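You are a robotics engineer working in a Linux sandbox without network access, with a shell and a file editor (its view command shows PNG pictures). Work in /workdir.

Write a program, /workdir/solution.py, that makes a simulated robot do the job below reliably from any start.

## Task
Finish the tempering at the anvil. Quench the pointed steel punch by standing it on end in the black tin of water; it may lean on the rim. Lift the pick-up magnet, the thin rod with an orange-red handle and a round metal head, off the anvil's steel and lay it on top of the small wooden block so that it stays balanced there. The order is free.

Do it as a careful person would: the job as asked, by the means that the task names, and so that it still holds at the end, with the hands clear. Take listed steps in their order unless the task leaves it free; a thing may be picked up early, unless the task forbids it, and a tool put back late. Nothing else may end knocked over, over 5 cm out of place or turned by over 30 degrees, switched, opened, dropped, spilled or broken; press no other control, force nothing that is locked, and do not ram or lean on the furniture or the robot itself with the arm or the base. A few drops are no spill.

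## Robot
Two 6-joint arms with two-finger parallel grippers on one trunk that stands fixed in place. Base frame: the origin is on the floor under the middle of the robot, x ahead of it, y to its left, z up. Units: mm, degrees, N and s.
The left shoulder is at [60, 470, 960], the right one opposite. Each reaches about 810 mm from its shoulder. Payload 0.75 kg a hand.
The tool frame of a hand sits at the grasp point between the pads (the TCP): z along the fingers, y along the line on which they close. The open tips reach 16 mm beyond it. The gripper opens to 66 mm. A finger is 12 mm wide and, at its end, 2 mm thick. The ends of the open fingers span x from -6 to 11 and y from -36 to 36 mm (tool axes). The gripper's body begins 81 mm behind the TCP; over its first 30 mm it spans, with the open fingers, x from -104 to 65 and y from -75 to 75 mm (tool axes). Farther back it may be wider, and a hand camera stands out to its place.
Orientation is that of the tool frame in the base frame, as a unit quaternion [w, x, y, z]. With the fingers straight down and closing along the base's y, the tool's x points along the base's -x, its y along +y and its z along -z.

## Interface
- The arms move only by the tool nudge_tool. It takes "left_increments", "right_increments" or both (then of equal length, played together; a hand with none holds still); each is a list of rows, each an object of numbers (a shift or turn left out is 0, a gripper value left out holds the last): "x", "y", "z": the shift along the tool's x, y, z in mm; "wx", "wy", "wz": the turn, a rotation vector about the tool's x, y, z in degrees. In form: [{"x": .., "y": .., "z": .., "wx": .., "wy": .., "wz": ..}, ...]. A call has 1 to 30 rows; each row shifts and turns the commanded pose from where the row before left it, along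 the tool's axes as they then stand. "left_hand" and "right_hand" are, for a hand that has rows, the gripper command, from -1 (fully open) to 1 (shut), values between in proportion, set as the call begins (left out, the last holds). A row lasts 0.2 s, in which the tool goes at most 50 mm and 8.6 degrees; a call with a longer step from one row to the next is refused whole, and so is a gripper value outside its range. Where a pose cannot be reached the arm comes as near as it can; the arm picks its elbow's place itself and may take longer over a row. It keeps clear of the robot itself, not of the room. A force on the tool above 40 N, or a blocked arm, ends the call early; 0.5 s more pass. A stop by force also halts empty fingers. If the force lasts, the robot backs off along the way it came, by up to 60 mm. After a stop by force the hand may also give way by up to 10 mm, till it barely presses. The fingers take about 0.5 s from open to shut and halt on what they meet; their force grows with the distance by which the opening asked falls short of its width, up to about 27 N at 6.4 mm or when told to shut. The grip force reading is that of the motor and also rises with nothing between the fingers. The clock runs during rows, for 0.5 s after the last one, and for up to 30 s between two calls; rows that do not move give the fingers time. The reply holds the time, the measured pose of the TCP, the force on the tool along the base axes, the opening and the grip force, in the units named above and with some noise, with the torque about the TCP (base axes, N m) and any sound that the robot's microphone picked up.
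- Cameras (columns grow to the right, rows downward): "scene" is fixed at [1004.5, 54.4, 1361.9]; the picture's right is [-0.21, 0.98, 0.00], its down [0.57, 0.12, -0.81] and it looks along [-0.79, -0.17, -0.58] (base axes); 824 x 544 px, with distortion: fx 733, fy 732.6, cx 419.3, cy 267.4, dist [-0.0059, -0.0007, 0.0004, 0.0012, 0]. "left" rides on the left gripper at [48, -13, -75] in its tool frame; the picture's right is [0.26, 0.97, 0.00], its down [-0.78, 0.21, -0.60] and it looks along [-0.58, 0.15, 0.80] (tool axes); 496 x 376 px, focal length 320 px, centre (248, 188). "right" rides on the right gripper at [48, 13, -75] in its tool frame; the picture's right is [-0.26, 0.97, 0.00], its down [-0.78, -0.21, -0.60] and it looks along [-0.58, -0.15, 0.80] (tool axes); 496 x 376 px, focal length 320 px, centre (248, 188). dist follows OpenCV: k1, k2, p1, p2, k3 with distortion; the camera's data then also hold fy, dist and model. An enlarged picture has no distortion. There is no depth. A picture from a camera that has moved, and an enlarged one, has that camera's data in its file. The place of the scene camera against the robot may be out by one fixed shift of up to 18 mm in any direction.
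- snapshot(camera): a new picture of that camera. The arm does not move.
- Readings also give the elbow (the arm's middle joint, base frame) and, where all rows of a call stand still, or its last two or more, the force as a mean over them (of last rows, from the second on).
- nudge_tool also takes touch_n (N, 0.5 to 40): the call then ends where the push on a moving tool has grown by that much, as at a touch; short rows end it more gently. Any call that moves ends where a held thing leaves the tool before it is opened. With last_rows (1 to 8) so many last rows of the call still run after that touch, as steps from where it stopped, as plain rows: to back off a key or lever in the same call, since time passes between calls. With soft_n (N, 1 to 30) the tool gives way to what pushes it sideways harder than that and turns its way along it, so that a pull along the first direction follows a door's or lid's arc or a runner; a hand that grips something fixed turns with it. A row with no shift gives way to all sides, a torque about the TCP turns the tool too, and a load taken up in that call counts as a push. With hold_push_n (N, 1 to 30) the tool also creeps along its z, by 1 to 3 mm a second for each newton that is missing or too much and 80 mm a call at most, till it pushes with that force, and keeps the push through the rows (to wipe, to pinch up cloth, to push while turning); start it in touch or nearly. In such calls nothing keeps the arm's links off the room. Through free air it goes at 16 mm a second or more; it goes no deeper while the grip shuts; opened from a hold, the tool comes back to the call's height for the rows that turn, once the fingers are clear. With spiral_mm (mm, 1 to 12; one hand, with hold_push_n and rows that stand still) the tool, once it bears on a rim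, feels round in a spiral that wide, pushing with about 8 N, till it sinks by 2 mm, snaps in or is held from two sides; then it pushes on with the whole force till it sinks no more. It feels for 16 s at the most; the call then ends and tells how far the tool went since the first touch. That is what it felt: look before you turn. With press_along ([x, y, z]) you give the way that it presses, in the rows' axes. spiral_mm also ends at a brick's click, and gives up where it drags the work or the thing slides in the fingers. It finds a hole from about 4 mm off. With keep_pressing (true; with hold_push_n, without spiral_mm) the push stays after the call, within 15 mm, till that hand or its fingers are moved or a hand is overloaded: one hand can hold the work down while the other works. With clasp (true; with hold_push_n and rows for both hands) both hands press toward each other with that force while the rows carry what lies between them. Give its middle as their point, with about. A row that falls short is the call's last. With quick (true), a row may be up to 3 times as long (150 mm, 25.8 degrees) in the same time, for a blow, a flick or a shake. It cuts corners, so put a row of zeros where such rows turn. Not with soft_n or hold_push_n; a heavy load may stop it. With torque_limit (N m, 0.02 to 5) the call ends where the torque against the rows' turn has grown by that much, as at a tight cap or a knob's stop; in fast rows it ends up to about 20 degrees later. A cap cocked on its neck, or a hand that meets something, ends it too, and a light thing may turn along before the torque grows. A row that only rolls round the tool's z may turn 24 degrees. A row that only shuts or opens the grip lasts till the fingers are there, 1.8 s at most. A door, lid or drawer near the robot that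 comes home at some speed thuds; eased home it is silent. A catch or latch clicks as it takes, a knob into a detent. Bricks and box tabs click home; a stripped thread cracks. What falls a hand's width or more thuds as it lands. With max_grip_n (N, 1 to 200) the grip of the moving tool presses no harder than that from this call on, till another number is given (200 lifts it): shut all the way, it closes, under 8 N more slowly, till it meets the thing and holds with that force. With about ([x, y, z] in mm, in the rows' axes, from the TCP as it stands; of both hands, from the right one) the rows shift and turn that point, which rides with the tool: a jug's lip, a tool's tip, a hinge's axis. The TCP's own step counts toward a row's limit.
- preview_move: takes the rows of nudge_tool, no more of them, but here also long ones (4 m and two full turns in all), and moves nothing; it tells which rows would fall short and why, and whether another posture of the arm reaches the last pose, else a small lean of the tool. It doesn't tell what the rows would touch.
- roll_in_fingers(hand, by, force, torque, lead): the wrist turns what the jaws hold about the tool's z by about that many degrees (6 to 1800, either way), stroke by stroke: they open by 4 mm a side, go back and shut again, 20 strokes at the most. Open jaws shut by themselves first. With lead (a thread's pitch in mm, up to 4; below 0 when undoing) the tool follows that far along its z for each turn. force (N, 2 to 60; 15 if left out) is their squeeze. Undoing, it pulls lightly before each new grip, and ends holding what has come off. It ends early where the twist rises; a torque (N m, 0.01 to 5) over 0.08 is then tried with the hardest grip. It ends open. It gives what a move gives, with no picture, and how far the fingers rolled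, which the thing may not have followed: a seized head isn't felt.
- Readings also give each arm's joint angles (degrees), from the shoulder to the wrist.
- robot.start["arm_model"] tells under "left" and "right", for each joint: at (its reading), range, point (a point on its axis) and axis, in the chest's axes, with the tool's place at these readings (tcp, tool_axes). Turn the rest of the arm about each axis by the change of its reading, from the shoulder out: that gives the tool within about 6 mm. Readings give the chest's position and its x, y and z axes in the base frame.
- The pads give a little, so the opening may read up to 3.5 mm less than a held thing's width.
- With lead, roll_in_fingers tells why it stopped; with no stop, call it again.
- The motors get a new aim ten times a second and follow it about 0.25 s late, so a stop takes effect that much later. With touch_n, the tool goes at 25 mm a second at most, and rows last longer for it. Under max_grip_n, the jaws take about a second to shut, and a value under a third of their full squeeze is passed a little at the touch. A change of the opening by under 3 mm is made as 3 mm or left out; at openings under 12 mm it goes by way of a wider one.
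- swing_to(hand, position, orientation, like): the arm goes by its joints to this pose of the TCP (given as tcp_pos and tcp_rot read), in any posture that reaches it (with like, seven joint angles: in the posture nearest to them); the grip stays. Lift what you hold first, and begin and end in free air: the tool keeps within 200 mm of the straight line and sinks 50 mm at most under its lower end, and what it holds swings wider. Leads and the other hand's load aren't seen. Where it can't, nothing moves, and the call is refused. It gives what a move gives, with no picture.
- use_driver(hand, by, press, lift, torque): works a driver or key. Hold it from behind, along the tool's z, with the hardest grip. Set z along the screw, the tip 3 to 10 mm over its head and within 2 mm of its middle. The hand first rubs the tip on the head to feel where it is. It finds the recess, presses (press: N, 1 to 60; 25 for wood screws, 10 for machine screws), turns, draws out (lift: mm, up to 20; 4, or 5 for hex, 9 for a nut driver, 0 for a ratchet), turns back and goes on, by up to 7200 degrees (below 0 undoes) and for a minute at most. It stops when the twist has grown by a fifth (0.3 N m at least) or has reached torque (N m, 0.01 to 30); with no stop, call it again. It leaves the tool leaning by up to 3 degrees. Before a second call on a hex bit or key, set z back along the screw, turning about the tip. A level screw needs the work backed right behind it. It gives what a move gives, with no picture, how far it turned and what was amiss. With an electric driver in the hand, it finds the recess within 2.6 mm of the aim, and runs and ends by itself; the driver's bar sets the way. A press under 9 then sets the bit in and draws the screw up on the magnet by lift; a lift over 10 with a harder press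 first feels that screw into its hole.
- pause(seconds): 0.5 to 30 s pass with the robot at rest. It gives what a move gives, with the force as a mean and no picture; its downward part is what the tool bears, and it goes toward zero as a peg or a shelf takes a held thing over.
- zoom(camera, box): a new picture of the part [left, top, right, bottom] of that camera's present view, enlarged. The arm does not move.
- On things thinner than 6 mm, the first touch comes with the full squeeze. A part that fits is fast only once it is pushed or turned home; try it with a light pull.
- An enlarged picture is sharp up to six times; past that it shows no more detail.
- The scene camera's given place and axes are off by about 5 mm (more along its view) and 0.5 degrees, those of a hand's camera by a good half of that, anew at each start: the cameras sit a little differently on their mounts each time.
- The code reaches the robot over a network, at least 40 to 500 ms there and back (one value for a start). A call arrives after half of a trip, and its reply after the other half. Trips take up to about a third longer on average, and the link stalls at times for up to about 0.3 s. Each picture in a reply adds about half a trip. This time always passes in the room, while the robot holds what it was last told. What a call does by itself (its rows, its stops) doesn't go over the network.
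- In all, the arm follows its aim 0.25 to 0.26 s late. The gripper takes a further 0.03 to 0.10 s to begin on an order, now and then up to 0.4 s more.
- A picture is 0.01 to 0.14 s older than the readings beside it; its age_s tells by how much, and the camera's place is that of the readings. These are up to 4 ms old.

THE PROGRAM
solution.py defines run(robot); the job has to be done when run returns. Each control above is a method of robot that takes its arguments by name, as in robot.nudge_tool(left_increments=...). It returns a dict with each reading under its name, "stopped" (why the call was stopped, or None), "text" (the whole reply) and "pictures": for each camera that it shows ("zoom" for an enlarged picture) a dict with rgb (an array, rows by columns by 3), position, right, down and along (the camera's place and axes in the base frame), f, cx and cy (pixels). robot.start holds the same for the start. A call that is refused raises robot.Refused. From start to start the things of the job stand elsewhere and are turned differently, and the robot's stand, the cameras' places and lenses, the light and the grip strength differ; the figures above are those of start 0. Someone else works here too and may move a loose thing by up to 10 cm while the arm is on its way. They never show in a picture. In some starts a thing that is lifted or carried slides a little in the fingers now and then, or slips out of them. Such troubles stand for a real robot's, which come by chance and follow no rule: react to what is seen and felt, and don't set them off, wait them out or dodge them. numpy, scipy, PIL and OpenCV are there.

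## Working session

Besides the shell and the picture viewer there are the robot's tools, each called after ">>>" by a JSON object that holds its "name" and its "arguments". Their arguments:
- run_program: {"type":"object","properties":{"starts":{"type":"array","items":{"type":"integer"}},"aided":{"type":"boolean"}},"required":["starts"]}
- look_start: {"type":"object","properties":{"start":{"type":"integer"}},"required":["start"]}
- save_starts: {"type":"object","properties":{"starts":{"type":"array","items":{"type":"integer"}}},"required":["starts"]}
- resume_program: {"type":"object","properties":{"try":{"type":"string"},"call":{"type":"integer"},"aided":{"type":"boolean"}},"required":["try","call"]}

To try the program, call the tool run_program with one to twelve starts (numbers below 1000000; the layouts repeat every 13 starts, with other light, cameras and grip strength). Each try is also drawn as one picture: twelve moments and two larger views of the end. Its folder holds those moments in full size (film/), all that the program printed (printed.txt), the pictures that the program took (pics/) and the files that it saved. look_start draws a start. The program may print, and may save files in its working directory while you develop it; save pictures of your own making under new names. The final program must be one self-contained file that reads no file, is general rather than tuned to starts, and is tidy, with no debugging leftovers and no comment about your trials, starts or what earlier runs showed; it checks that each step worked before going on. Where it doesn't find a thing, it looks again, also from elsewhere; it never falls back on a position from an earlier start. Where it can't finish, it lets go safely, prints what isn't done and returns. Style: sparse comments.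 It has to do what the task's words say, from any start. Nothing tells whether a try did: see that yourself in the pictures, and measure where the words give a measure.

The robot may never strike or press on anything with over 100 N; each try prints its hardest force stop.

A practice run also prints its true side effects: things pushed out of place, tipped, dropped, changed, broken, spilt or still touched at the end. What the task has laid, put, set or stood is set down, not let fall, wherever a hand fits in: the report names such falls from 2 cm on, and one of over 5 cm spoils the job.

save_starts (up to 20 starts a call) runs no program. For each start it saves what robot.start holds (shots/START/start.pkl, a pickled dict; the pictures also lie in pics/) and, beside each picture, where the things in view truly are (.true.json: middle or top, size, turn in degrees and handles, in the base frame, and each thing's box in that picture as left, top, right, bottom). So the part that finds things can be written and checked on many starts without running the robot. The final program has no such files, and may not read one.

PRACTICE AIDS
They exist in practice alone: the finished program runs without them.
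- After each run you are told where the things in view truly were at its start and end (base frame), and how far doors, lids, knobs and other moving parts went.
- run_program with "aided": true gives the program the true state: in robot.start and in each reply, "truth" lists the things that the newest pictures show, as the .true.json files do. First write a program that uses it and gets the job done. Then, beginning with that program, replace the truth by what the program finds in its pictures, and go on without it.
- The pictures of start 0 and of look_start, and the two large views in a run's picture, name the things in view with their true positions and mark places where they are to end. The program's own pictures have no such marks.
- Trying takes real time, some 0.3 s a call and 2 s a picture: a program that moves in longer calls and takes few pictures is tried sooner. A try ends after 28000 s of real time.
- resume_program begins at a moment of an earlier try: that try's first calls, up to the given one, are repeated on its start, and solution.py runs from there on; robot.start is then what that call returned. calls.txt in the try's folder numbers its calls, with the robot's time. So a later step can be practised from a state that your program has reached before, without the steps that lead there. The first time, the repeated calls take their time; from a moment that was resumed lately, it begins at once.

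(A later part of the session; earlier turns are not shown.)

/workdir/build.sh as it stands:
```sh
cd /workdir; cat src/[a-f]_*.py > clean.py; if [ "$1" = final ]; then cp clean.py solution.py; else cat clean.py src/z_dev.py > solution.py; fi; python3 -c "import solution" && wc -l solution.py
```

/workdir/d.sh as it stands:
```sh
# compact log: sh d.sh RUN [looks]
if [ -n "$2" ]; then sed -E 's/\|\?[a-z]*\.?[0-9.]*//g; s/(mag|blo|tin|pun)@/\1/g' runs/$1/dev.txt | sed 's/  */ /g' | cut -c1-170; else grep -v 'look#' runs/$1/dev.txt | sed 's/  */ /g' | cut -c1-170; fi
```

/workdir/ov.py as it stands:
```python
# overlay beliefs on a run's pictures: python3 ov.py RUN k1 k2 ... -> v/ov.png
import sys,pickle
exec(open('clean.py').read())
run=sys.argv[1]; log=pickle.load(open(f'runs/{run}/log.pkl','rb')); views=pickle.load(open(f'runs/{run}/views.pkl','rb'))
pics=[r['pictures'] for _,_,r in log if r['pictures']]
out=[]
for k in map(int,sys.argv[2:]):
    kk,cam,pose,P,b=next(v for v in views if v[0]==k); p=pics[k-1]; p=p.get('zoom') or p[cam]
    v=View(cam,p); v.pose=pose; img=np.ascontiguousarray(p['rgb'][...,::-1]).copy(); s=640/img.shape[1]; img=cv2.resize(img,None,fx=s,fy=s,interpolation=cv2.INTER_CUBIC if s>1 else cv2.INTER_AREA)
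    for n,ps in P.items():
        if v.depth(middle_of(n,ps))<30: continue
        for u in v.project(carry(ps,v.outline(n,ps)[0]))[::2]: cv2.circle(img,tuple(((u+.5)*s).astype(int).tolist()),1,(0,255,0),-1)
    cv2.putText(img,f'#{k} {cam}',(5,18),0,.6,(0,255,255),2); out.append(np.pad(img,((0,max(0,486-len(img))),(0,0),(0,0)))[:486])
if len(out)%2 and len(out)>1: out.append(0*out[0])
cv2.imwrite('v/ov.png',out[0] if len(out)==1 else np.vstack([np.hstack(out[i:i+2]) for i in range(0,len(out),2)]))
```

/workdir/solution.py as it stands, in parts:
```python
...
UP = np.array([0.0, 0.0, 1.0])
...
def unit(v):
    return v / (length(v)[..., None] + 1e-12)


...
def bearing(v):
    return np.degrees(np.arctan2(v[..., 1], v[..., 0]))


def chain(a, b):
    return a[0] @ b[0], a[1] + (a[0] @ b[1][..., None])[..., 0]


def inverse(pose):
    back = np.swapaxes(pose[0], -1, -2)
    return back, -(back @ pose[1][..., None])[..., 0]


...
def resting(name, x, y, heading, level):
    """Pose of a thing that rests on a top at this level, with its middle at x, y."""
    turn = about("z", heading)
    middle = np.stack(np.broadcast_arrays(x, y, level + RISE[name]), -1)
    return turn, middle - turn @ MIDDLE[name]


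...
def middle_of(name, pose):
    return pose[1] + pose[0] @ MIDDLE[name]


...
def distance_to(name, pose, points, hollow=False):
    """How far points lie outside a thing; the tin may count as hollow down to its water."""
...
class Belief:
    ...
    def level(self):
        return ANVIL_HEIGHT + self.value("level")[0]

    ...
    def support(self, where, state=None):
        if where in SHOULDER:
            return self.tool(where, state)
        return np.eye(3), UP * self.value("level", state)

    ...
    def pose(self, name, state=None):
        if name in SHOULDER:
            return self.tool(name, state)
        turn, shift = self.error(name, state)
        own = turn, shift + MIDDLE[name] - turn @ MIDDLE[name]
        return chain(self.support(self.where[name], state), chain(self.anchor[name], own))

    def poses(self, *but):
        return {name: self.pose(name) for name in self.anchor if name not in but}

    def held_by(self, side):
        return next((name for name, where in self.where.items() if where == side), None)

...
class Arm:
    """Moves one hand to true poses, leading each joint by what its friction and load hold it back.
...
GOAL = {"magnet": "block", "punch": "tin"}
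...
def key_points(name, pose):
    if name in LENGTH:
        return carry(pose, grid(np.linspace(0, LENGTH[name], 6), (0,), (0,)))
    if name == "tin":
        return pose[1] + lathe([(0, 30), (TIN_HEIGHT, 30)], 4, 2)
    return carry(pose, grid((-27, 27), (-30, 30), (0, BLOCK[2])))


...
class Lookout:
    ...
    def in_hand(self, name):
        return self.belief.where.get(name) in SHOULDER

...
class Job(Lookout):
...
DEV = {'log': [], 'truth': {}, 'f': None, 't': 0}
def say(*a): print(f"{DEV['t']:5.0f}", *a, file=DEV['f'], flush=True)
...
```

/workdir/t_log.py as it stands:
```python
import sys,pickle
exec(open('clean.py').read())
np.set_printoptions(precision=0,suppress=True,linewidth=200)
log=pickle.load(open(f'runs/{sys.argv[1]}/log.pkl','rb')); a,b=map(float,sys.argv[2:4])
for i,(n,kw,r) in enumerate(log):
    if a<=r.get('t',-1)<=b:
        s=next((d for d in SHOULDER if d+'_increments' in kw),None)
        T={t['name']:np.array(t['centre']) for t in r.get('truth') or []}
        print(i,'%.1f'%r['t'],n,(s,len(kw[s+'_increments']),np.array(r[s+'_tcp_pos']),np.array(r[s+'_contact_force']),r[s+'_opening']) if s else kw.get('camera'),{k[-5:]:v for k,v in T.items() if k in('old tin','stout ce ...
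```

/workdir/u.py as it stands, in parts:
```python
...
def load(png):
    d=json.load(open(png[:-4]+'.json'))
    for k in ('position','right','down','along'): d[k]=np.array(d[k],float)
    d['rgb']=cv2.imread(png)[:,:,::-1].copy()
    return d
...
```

```bash
cd /workdir && python3 t_rel.py 024; python3 t_log.py 024_start178 200 245 | tail -7;  python3 t_log.py 024_start184 240 285 | tail -7; grep -E "place punch tin|grip punch" runs/024_start1{78,84}/dev.txt runs/022_start169/dev.txt | cut -c1-140
```

```text
024_start174  lean 14 tip along 2 side -5 z 3 | (-14,-4,780) (-17,-6,779) (-17,-6,779) (-14,-6,779) (-11,-6,780) (-12,-6,777) (-12,-6,777)o (-12,-6,777)
024_start175  lean 13 tip along -2 side -1 z -0 | (-14,-5,781) (-14,-5,780) (-15,-6,780) (-15,-6,780) (-16,-6,780) (-18,-6,779) (-18,-1,779)o (-18,-1,779)
024_start176  lean 12 tip along -1 side -1 z 2 | (-9,0,781) (-10,1,781) (-11,-1,781) (-13,-0,781) (-12,-1,781) (-19,-3,781) (-21,-2,780)o (-21,-2,780)
024_start177  lean 13 tip along 5 side -2 z 5 | (-9,-2,783) (-9,-1,780) (-9,-2,780) (-9,-2,780) (-8,-3,782) (-18,-6,782) (-19,-1,779)o (-19,-2,779)
024_start178  lean 15 tip along 2 side -1 z 4 | (-9,-1,782) (-11,-2,780) (-11,-2,780) (-12,-2,780) (-12,-2,780) (-19,-3,780) (-0,-6,769)o (-0,-5,769)
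024_start179  lean 12 tip along -3 side -1 z 3 | (-18,-2,781) (-18,-2,781) (-18,-2,782) (-17,-3,782)o (-17,-3,782) (-22,-3,781) (-22,-0,781)o (-22,-1,781)
024_start180  lean 13 tip along 1 side -2 z 5 | (-10,-1,781) (-10,-2,781) (-12,-2,780) (-12,-2,780) (-12,-2,780) (-19,-5,780) (-19,-2,779)o (-18,-3,779)
024_start181  lean 14 tip along -0 side -0 z 2 | (-15,3,780) (-13,2,780) (-13,2,780) (-13,2,780) (-13,1,780) (-19,-0,780) (-19,-0,780)o (-19,-0,780)
024_start182  lean 14 tip along -4 side 1 z 7 | (-16,3,780) (-16,3,780) (-16,3,780) (-15,2,781) (-15,2,782) (-18,1,780) (-19,0,780)o (-19,0,780)
024_start183  lean 14 tip along 1 side 0 z 1 | (-8,1,780) (-8,1,780) (-9,1,780) (-11,1,779) (-11,0,780) (-19,2,779) (-19,1,779)o (-18,0,779)
024_start184  lean 13 tip along -4 side -3 z 5 | (-16,-2,781) (-16,-4,781) (-16,-4,781) (-17,-4,780) (-17,-4,781) (-17,-6,780) (-2,-8,770)o (-2,-8,770)
024_start185  lean 14 tip along 4 side -3 z 4 | (-4,0,780) (-6,-2,780) (-7,-3,780) (-8,-2,780) (-8,-2,780) (-19,-5,780) (-20,-3,780)o (-19,-3,780)
111 212.5 nudge_tool ('left', 9, array([541., 117., 820.]), array([-23.,  12.,   3.]), 21.4) {'punch': array([534., 113., 780.]), 'd tin': array([534., 132., 764.]), 'andle': array([ 502., -266.,  788.])} 
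112 214.5 nudge_tool ('left', 6, array([541., 116., 821.]), array([-12.,   7.,   4.]), 32.4) {'punch': array([543., 129., 769.]), 'd tin': array([537., 130., 764.]), 'andle': array([ 502., -266.,  788.])} 
113 218.2 nudge_tool ('left', 16, array([540., 115., 892.]), array([ 3., -2., -9.]), 32.4) {'punch': array([543., 128., 769.]), 'd tin': array([538., 129., 764.]), 'andle': array([ 502., -266.,  788.])} 
116 227.2 nudge_tool ('left', 20, array([ 345.,  416., 1098.]), array([13., -3.,  5.]), 32.4) {'punch': array([543., 128., 769.]), 'd tin': array([538., 129., 764.]), 'andle': array([ 502., -266.,  788.])} 
118 235.5 nudge_tool ('right', 23, array([515.,  50., 918.]), array([-22., -18.,   0.]), 32.4) {'punch': array([543., 128., 769.]), 'd tin': array([538., 129., 764.]), 'andle': array([ 502., -266.,  788.])} 
119 236.7 nudge_tool ('right', 2, array([515.,  50., 919.]), array([-21., -19.,   1.]), 65.5) {'punch': array([543., 128., 769.]), 'd tin': array([538., 129., 764.]), 'andle': array([ 502., -266.,  788.])} 
121 244.3 nudge_tool ('right', 28, array([ 348., -411., 1095.]), array([13.,  4.,  7.]), 65.5) {'punch': array([543., 128., 769.]), 'd tin': array([538., 129., 764.]), 'andle': array([ 502., -266.,  788.])} 
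112 250.9 nudge_tool ('left', 7, array([451., 110., 803.]), array([-17.,  12.,   3.]), 21.4) {'punch': array([456., 116., 780.]), 'd tin': array([461., 133., 764.]), 'andle': array([ 498., -293.,  788.])} 
113 253.1 nudge_tool ('left', 6, array([450., 108., 803.]), array([-0.,  1.,  2.]), 32.4) {'punch': array([467., 122., 770.]), 'd tin': array([462., 129., 764.]), 'andle': array([ 498., -293.,  788.])} 
114 256.9 nudge_tool ('left', 15, array([451., 106., 876.]), array([-4.,  1., -8.]), 32.4) {'punch': array([467., 122., 770.]), 'd tin': array([462., 128., 764.]), 'andle': array([ 498., -293.,  788.])} 
117 267.4 nudge_tool ('left', 21, array([ 353.,  421., 1096.]), array([13., -3.,  6.]), 32.4) {'punch': array([467., 122., 770.]), 'd tin': array([462., 128., 764.]), 'andle': array([ 498., -293.,  788.])} 
119 275.6 nudge_tool ('right', 20, array([460.,  42., 922.]), array([-17., -18.,   2.]), 32.4) {'punch': array([467., 122., 770.]), 'd tin': array([462., 128., 764.]), 'andle': array([ 498., -293.,  788.])} 
120 277.0 nudge_tool ('right', 2, array([459.,  43., 922.]), array([-16., -14.,   2.]), 65.5) {'punch': array([467., 122., 770.]), 'd tin': array([462., 128., 764.]), 'andle': array([ 498., -293.,  788.])} 
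122 284.3 nudge_tool ('right', 25, array([ 349., -414., 1101.]), array([13.,  3.,  4.]), 65.5) {'punch': array([467., 122., 770.]), 'd tin': array([462., 128., 764.]), 'andle': array([ 498., -293.,  788.])} 
runs/024_start178/dev.txt:   72 grip punch right s=54 a=-18 r=-0 flip=True lee 8
runs/024_start178/dev.txt:  132 grip punch left s=22 a=42 r=-0 flip=False lee 6
runs/024_start178/dev.txt:  183 place punch tin [534. 120. 784.] h=80 lean 14
runs/024_start184/dev.txt:   79 grip punch right s=52 a=-6 r=-0 flip=True lee 8
runs/024_start184/dev.txt:  155 grip punch left s=25 a=42 r=-0 flip=True lee 6
runs/024_start184/dev.txt:  217 place punch tin [455. 117. 785.] h=50 lean 14
runs/022_start169/dev.txt:   84 grip punch right s=56 a=6 r=0 flip=False lee 6
runs/022_start169/dev.txt:  159 grip punch left s=25 a=42 r=-0 flip=True lee 7
runs/022_start169/dev.txt:  219 place punch tin [477. 116. 784.] h=50 lean 14
```

```bash
cd /workdir && grep -h TROUBLE runs/01[5-9]*/dev.txt runs/02*/dev.txt | sed -E 's/^ *[0-9]+ TROUBLE //' | sort | uniq -c | sort -rn; ls -d runs/01[5-9]* runs/02* | wc -l; grep -l "heard" runs/01[5-9]*/dev.txt runs/02*/dev.txt; cat > t_moved.py <<'EOF'
import sys,pickle,glob
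import numpy as np
for d in sorted(glob.glob('runs/01[5-9]*')+glob.glob('runs/02*')):
    try: log=pickle.load(open(d+'/log.pkl','rb'))
    except Exception: continue
    last={}; out=''
    for n,kw,r in log:
        tcp=[np.array(r[s+'_tcp_pos']) for s in('left','right') if s+'_tcp_pos' in r]
        for t in r.get('truth') or []:
            if t['name'] in('old tin','timber block','stout centre punch','pick-up magnet'):
                c=np.array(t['centre']); p=last.get(t['name'])
                if p is not None and tcp and np.linalg.norm(c-p[0])>20 and abs(c[2]-p[0][2])<3 and c[2]<766 and min(np.linalg.norm(q-c) for q in tcp)>60 and r['t']-p[1]<40: out+=f" {t['name']} t={r['t']:.0f} {(c-p[0]).round()}"
                if 't' in r: last[t['name']]=c,r['t']
    if out: print(d[5:],out)
EOF
python3 t_moved.py
```

```text
     31 the magnet can't be made out
     20 the magnet has moved
     16 the punch has moved
     13 no hand can take the punch where it lies
      8 the magnet didn't come to rest on the block
      6 the punch didn't come to rest on the anvil
      5 the punch can't be made out
      4 the left arm was stopped
      1 the right arm can't reach that far
      1 the punch slipped out of the fingers
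      1 the punch isn't under the hand
      1 the magnet and the tin can't be made out
      1 the fingers missed the punch
103
runs/015_start116/dev.txt
runs/022_start172/dev.txt
```

```bash
cd /workdir && sed -i "s#glob.glob('runs/01\[5-9\]\*')+glob.glob('runs/02\*')#glob.glob('runs/0*')#" t_moved.py && python3 t_moved.py | cut -c1-200; grep -h -B3 -E "(magnet|punch) has moved" runs/02*/dev.txt | grep -E "look#|TROUBLE" | sed -E 's/\|\?[a-z]*\.?[0-9.]*//g; s/  */ /g' | cut -c1-170 | head -24
```

```text
 232 look#33 left blo.82 mag.53|pun.43||pun.72|pun.55|pun.34|pun.27 => blo@a[-3,-2,0] mag@b[-2,-5,0] tin@a[0,1,1] pun@l[-1,-6,3] lead 2.84 0.00
 232 look#34 scene | => blo@a[-3,-2,0] mag@b[-2,-5,0] tin@a[0,1,1] pun@l[-1,-6,4] lead 2.84 0.00
 243 look#35 right tin.62|pun.63|pun.61|pun.31|pun.32|pun.52 => blo@a[-2,-3,1] mag@b[-2,-6,1] tin@a[2,-2,2] pun@l[2,-3,3] lead 2.84 0.00
 254 TROUBLE the punch has moved
 31 look#7 right blo.89 mag.93 pun.75| => blo@a[-2,2,0] mag@a[-1,0,0] tin@a[-2,2,0] pun@a[-2,3,0] lead 1.37 0.91
 31 look#8 scene blo.87 mag.72 tin.68| => blo@a[-2,2,0] mag@a[-1,-1,0] tin@a[-2,2,0] pun@a[-2,3,0] lead 1.61 0.91
 31 TROUBLE the magnet has moved
 218 look#35 left blo.82 mag.58|pun.48|pun.69|pun.42|pun.43|pun.40 => blo@a[6,-1,0] mag@b[7,-5,1] tin@a[7,-2,1] pun@l[7,-1,1] lead 1.96 0.00
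 218 look#36 scene tin.68|pun.80|pun.79|pun.31|pun.36|pun.15 => blo@a[5,-1,0] mag@b[7,-5,1] tin@a[7,-3,1] pun@l[6,-1,0] lead 1.96 0.00
 218 TROUBLE the punch has moved
 34 look#7 right blo.87 mag.92 pun.75| => blo@a[-1,2,0] mag@a[-1,0,0] tin@a[-1,2,0] pun@a[-2,3,0] lead 1.39 0.89
 34 look#8 scene blo.87 mag.72 tin.68| => blo@a[-1,2,0] mag@a[-1,0,0] tin@a[-1,2,1] pun@a[-2,3,0] lead 1.62 0.89
 34 TROUBLE the magnet has moved
 99 look#16 right tin.69 pun.53| => blo@a[2,-3,0] mag@b[1,-6,0] tin@a[3,-3,1] pun@a[-42,51,0] lead 1.89 0.00
 99 look#17 scene tin.61 pun.30|tin.61| => blo@a[2,-3,0] mag@b[1,-6,0] tin@a[3,-4,1] pun@a[-42,51,0] lead 1.89 0.00
 99 TROUBLE the punch has moved
 202 look#33 left |pun.53|pun.74|pun.49|pun.53|pun.41 => blo@a[14,6,0] mag@b[14,3,0] tin@a[11,7,1] pun@l[9,4,2] lead 3.08 2.18
 202 look#34 scene blo.93 mag.64 tin.62|pun.85|pun.83|pun.24|pun.32|pun.12 => blo@a[14,6,0] mag@b[14,3,0] tin@a[11,7,1] pun@l[10,6,0] lead 3.08 2.18
 202 TROUBLE the punch has moved
 220 look#35 left |pun.47|pun.55|pun.38|pun.40|pun.29 => blo@a[2,-5,-1] mag@b[5,-6,-1] tin@a[3,-6,0] pun@l[1,-6,0] lead 2.40 0.98
 220 look#36 scene tin.69|pun.70|pun.70|pun.27|pun.23|pun.20 => blo@a[2,-5,-1] mag@b[5,-6,-1] tin@a[3,-6,0] pun@l[3,-6,0] lead 2.40 0.98
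 220 TROUBLE the punch has moved
 24 look#5 right mag.50 tin.64 pun.72| => blo@a[-2,6,0] mag@a[-1,3,0] tin@a[-2,7,0] pun@a[-3,6,0] lead 2.09 0.79
 24 look#6 scene mag.69 tin.60 pun.60| => blo@a[-2,5,0] mag@a[-1,3,0] tin@a[-1,7,1] pun@a[-3,6,0] lead 2.51 1.05Traceback (most recent call last):
  File "/workdir/t_moved.py", line 7, in <module>
    for n,kw,r in log:
        ^^^^^^
ValueError: too many values to unpack (expected 3)
```

```bash
cd /workdir && grep -l " 99 TROUBLE" runs/02*/dev.txt; sh d.sh 021_start150 looks | sed -n '17,32p'; python3 ov.py 021_start150 4 15 16 17
```

```text
runs/022_start168/dev.txt
 56 look#11 scene blo.84 tin.78 pun.71|mag.94|mag.95|mag.62|mag.57 => bloa[6,-1,0] magl[7,-4,2] tina[8,-2,0] puna[7,-1,0] lead 1.96 0.94
 61 sink 18 False at [-0.1 0.9 16.6] rot 0.2 Fmax 15
 65 sink -8 True at [ 0.5 -1. 3.1] rot 0.5 Fmax 31
 66 look#12 left |mag.59|mag.59|mag.31|mag.30|mag.27 => bloa[6,-1,0] magl[7,-3,1] tina[8,-2,0] puna[7,-1,0] lead 1.96 0.94
 66 look#13 scene blo.83 pun.72|mag.94|mag.94|mag.61|mag.59 => bloa[6,-1,0] magl[8,-3,1] tina[8,-1,0] puna[7,0,0] lead 1.96 1.14
 77 look#14 left | => bloa[6,-1,0] magb[6,-4,0] tina[8,-1,0] puna[7,0,0] lead 1.96 1.14
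 77 look#15 scene blo.83 mag.82 pun.72| => bloa[5,-2,0] magb[6,-4,0] tina[7,-2,0] puna[6,-1,0] lead 1.96 1.31
 77 grip punch left s=51 a=0 r=-15 flip=True lee 6
 93 look#16 left blo.89 mag.49 pun.65| => bloa[5,-2,0] magb[6,-5,0] tina[7,-2,0] puna[6,-1,0] lead 1.96 1.31
 93 look#17 scene blo.82 mag.79 tin.67 pun.73| => bloa[5,-1,0] magb[7,-5,0] tina[7,-2,0] puna[6,-1,0] lead 1.96 1.57
 101 sink 32 False at [ 1. 1.3 30.2] rot 0.3 Fmax 28
 101 look#18 left blo.92 pun.65| => bloa[5,-2,0] magb[7,-5,0] tina[7,-2,0] puna[6,-1,0] lead 1.96 1.57
 101 look#19 scene blo.82 mag.80 tin.64 pun.80| => bloa[5,-2,0] magb[7,-5,0] tina[7,-2,1] puna[6,-1,0] lead 1.96 1.57
 105 sink 20 False at [-0.8 2.9 20.6] rot 0.3 Fmax 11
 109 sink 2.5 False at [1.7 0.1 0.9] rot 0.8 Fmax 26
 112 shut 22.9
```

View /workdir/v/ov.png

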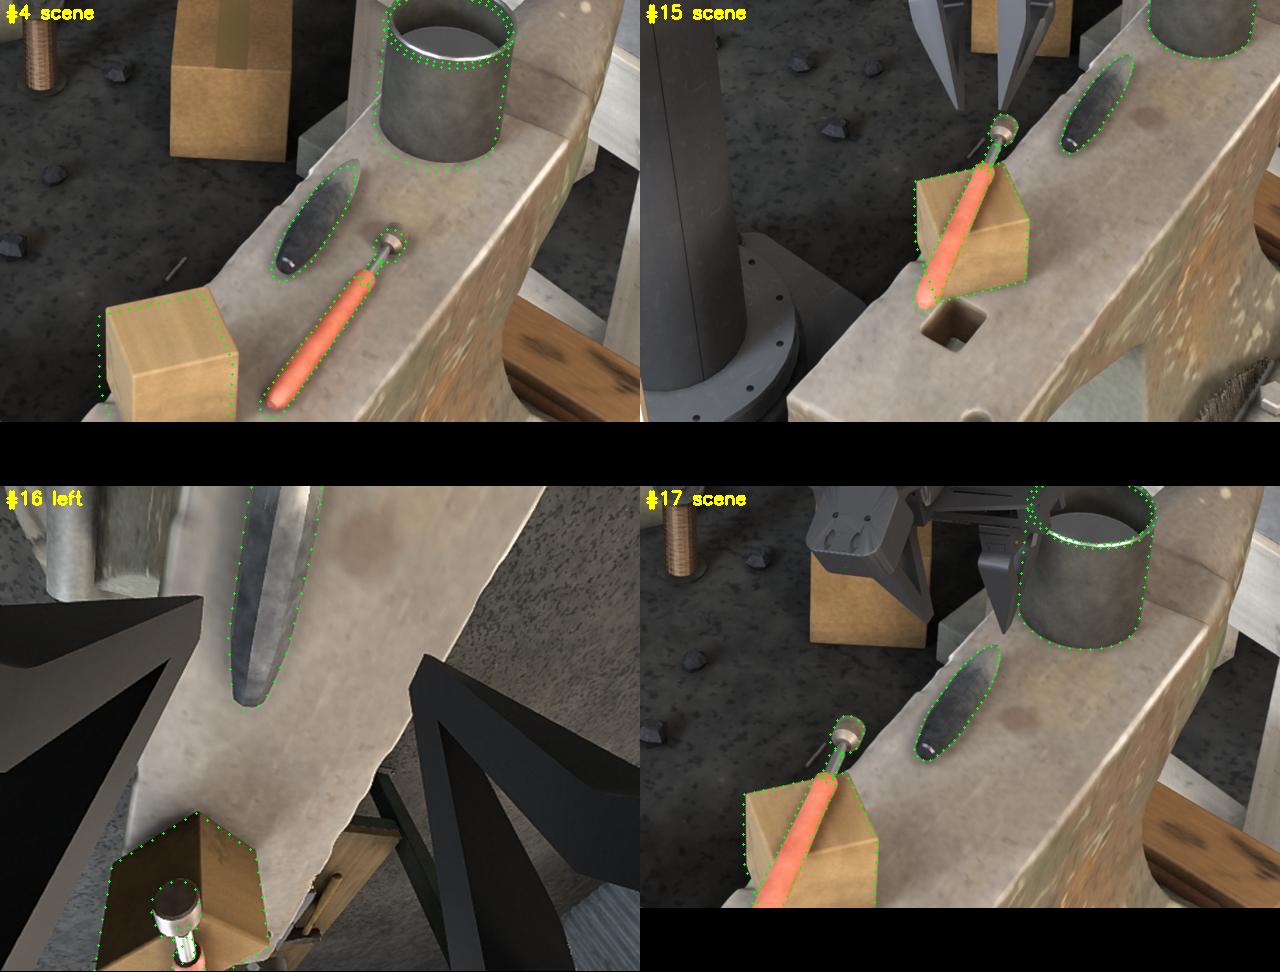

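```bash
cd /workdir && grep -E "look#(15|16|17|18|19|20|21|22) |TROUBLE|grip" runs/022_start168/dev.txt | sed 's/  */ /g' | cut -c1-230; python3 ov.py 022_start168 15 16 17 18
```

```text
 9 grip magnet right s=69 a=18 r=-15 flip=False lee 7
 82 look#15 scene blo.92 mag.65 pun.68||?bmag.64|?bmag.32|?bmag.36|?apun.68|?apun.67 => blo@a[3,-4,0] mag@b[2,-6,0] tin@a[3,-4,1] pun@a[2,-3,0] lead 1.89 1.11
 82 grip punch right s=53 a=24 r=-0 flip=False lee 7
 99 look#16 right tin.69 pun.53||?apun.58|?apun.58|?apun.34|?apun.34|?apun.60|?apun.57 => blo@a[2,-3,0] mag@b[1,-6,0] tin@a[3,-3,1] pun@a[-42,51,0] lead 1.89 0.00
 99 look#17 scene tin.61 pun.30|tin.61||?apun.40|?apun.39|?apun.32|?apun.30 => blo@a[2,-3,0] mag@b[1,-6,0] tin@a[3,-4,1] pun@a[-42,51,0] lead 1.89 0.00
 99 TROUBLE the punch has moved
 109 look#18 scene tin.63 pun.39|tin.62||?apun.74|?apun.70|?apun.48|?apun.43|?apun.74|?apun.70 => blo@a[2,-3,0] mag@b[1,-6,0] tin@a[3,-4,1] pun@a[2,-3,0] lead 1.89 0.34
 109 grip punch right s=39 a=24 r=-0 flip=False lee 9
 127 look#19 right tin.69 pun.57||?apun.52|?apun.55|?apun.41|?apun.43|?apun.56|?apun.53 => blo@a[2,-3,0] mag@b[1,-6,0] tin@a[3,-4,1] pun@a[2,-3,0] lead 1.89 0.34
 127 look#20 scene blo.91 mag.86 tin.63 pun.74||?apun.47|?apun.48|?apun.37|?apun.35|?apun.74|?apun.53 => blo@a[2,-4,0] mag@b[1,-6,0] tin@a[3,-4,1] pun@a[2,-3,0] lead 1.89 0.34
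 135 look#21 right tin.64 pun.66||?apun.68|?apun.46|?apun.33|?apun.37|?apun.67|?apun.68 => blo@a[2,-4,0] mag@b[1,-6,0] tin@a[3,-4,1] pun@a[2,-3,0] lead 1.89 0.34
 135 look#22 scene blo.91 mag.89 tin.63 pun.61||?apun.61|?apun.48 => blo@a[2,-4,0] mag@b[1,-6,0] tin@a[3,-4,1] pun@a[2,-3,0] lead 1.89 0.34
 190 grip punch left s=25 a=42 r=-0 flip=True lee 10
```

View /workdir/v/ov.png

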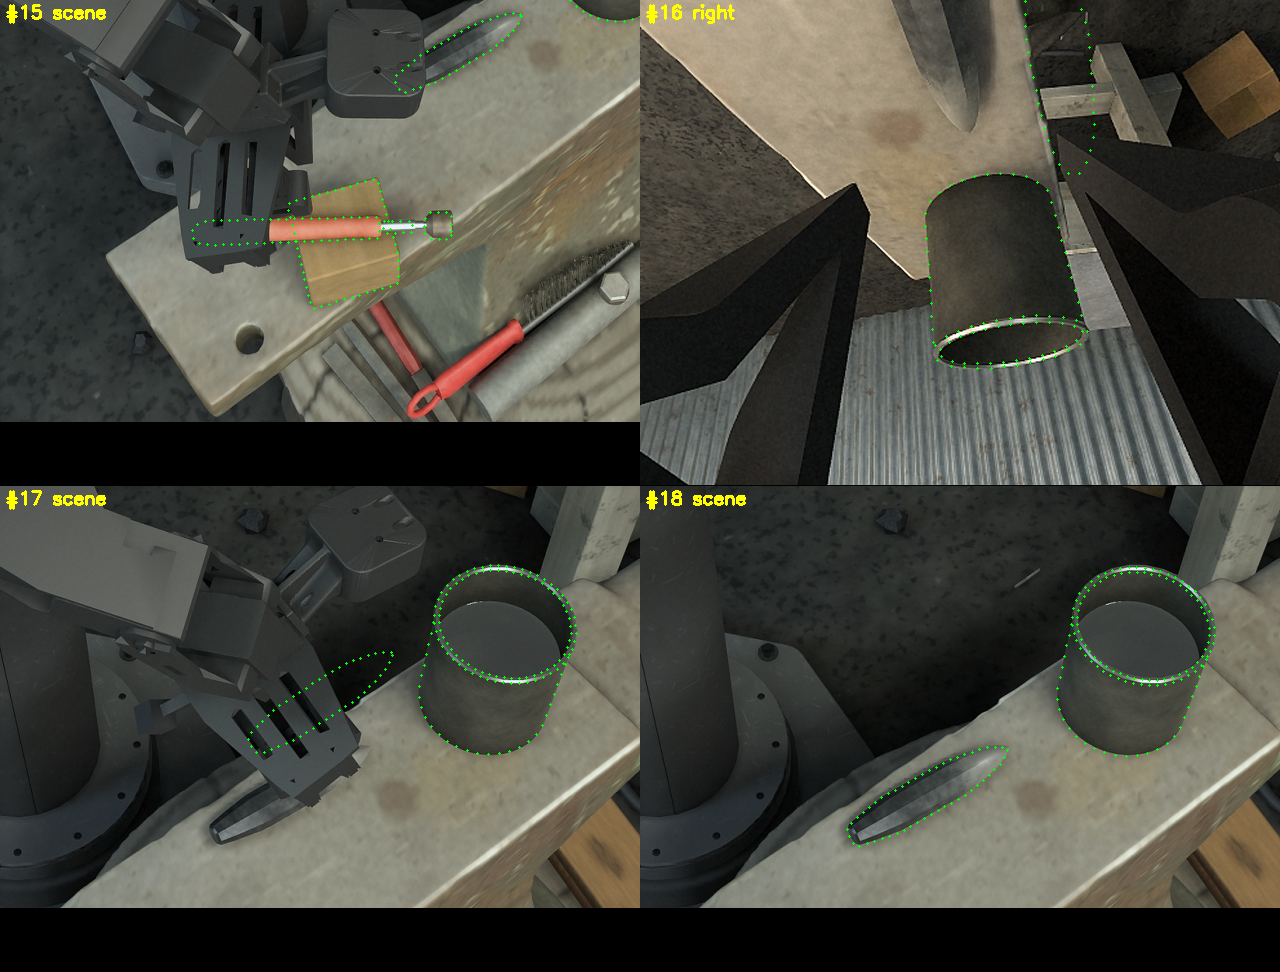

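```bash
cd /workdir && cat > t_moved.py <<'EOF'
import sys,pickle,glob
import numpy as np
N=0
for d in sorted(glob.glob('runs/0*')):
    try: log=pickle.load(open(d+'/log.pkl','rb')); log=[(n,kw,r) for n,kw,r in log]
    except Exception: continue
    N+=1; last={}; out=''; t0=0; low=0
    for n,kw,r in log:
        t0=r.get('t',t0)
        tcp=[np.array(r[s+'_tcp_pos']) for s in('left','right') if s+'_tcp_pos' in r]
        for t in r.get('truth') or []:
            if t['name'] in('old tin','timber block','stout centre punch','pick-up magnet'):
                c=np.array(t['centre']); p=last.get(t['name'])
                if tcp and min(np.linalg.norm(q-c) for q in tcp)<55: last.pop(t['name'],None); continue
                if p is not None and np.linalg.norm(c-p[0])>12 and c[2]<766 and p[0][2]<766 and t0-p[1]<30: out+=f" {t['name'][-5:]} t={t0:.0f} {(c-p[0]).round()}"
                last[t['name']]=c,t0
    if out: print(d[5:],out[:160])
print(N)
EOF
python3 t_moved.py; grep -l -i -E "slip|moved|someone" runs/*/printed.txt | wc -l; ls runs/024_start185; head -c 600 runs/024_start185/calls.txt
```

```text
012_start4  agnet t=47 [ 0.  0. 32.]
013_start12  d tin t=173 [-10.   7.   0.]
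013_start9  agnet t=42 [-2. -3. 20.]
014_start100  agnet t=39 [ 0.  0. 26.]
015_start108  agnet t=44 [ 0.  0. 30.]
015_start113  agnet t=45 [ 2. -1. 27.]
015_start116  agnet t=45 [ 0. -3. 25.] agnet t=73 [ 37. -30.  -3.]
016_start113  agnet t=49 [-1. -3. 20.]
016_start121  agnet t=43 [ 1.  0. 27.]
016_start123  agnet t=48 [-1. -1. 27.]
017_start113  agnet t=49 [ 0.  0. 27.]
017_start126  agnet t=42 [-1. -1. 24.]
018_start134  agnet t=56 [-1. -1. 24.]
018_start136  agnet t=50 [ 1.  1. 27.]
018_start139  agnet t=46 [-3. -2. 19.]
019_start147  agnet t=49 [ 0. -3. 25.]
020_start152  agnet t=51 [-2. -1. 23.]
021_start113  agnet t=54 [ 0.  1. 28.]
022_start165  agnet t=46 [ 0.  0. 30.]
022_start173  agnet t=45 [ 1.  0. 29.]
023_start173  agnet t=47 [ 1. -2. 26.]
024_start178  agnet t=46 [-3. -1. 22.]
131
43
calls.txt
dev.txt
film
film.png
log.pkl
pics
printed.txt
solution.py
views.pkl
1 6.0 s nudge_tool
2 8.4 s nudge_tool
3 8.5 s zoom
4 11.8 s zoom
5 13.3 s zoom
6 22.5 s nudge_tool
7 23.7 s nudge_tool
8 23.8 s snapshot
9 24.7 s zoom
10 32.5 s nudge_tool
11 33.5 s nudge_tool
12 33.6 s snapshot
13 34.7 s zoom
14 38.0 s nudge_tool
15 39.4 s nudge_tool
16 40.5 s nudge_tool
17 40.6 s snapshot
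18 41.7 s zoom
19 44.2 s nudge_tool
20 45.6 s nudge_tool
21 47.0 s nudge_tool
22 48.2 s nudge_tool
23 49.1 s nudge_tool
24 50.1 s nudge_tool
25 51.3 s nudge_tool
26 52.7 s nudge_tool
27 53.9 s nudge_tool
28 57.5 s nudge_tool
29 57.5 s snapshot
30 64.9 s nudge_tool
31 65.0 s snapshot
32 66.1
```

```bash
cd /workdir && cat > inject.py <<'EOF'

# test only: faults
import os
_take, _leave, _follow, _run2 = Job.take, Job.leave, Arm.follow, run
def displace(job, name):
    rng = DEV['rng']; pose = job.belief.pose(name); m = middle_of(name, pose); DEV['case'] = None
    for _ in range(300):
        d = rng.uniform(55, 100) * unit(np.array([rng.uniform(-.4, .4), rng.choice([-1, 1]), 0]))
        new = resting(name, *(m + d)[:2], bearing(pose[0][:, 0]) + rng.uniform(-25, 25), job.belief.level())
        pts = key_points(name, new) * [1, 1, 0] + UP * 730
        if min(distance_to(n, p, pts).min() for n, p in job.belief.poses(name).items() if not job.in_hand(n)) > 14: break
    job.belief.anchor[name] = chain(inverse(job.belief.support('anvil')), new); job.belief.mean[job.belief.slot[name]] = 0
    say('INJECT moved', name, d); print('inject: moved', name)
def take(s, name):
    if DEV['case'] == 'move ' + name: displace(s, name)
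    DEV['carry'] = 0; _take(s, name); DEV['carry'] = name
def leave(s, name):
    if DEV['case'] == 'move ' + GOAL[name] and (name == 'magnet' or s.belief.where[name] == 'left'): displace(s, GOAL[name])
    _leave(s, name)
def follow(s, path, step):
    name = s.job.belief.held_by(s.side)
    if name and DEV['case'] == 'drop ' + name and DEV['carry']:
        DEV['case'] = None; n = max(int(len(path) * DEV['rng'].uniform(.2, .5)), 2); _follow(s, path[:n], step)
        say('INJECT drop', name); print('inject: dropped', name); r = s.job.robot
        r.nudge_tool(**{s.side + '_increments': [{}] * 4, s.side + '_hand': 0.0}); r.nudge_tool(**{s.side + '_increments': [{}] * 4, s.side + '_hand': 1.0})
        path = path[n - 1:]
    return _follow(s, path, step)
Job.take, Job.leave, Arm.follow = take, leave, follow
def run(robot):
    k = int(os.getcwd().split('start')[-1]) if 'start' in os.getcwd() else int(abs(robot.start['pictures']['scene']['rgb'].sum()))
    DEV['rng'] = np.random.default_rng(k); DEV['case'] = ['move magnet', 'move block', 'move punch', 'move tin', 'drop magnet', 'drop punch'][k % 6]; _run2(robot)
EOF
sh build.sh && cat inject.py >> solution.py && python3 -c "import solution"
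```

```text
1566 solution.py
```

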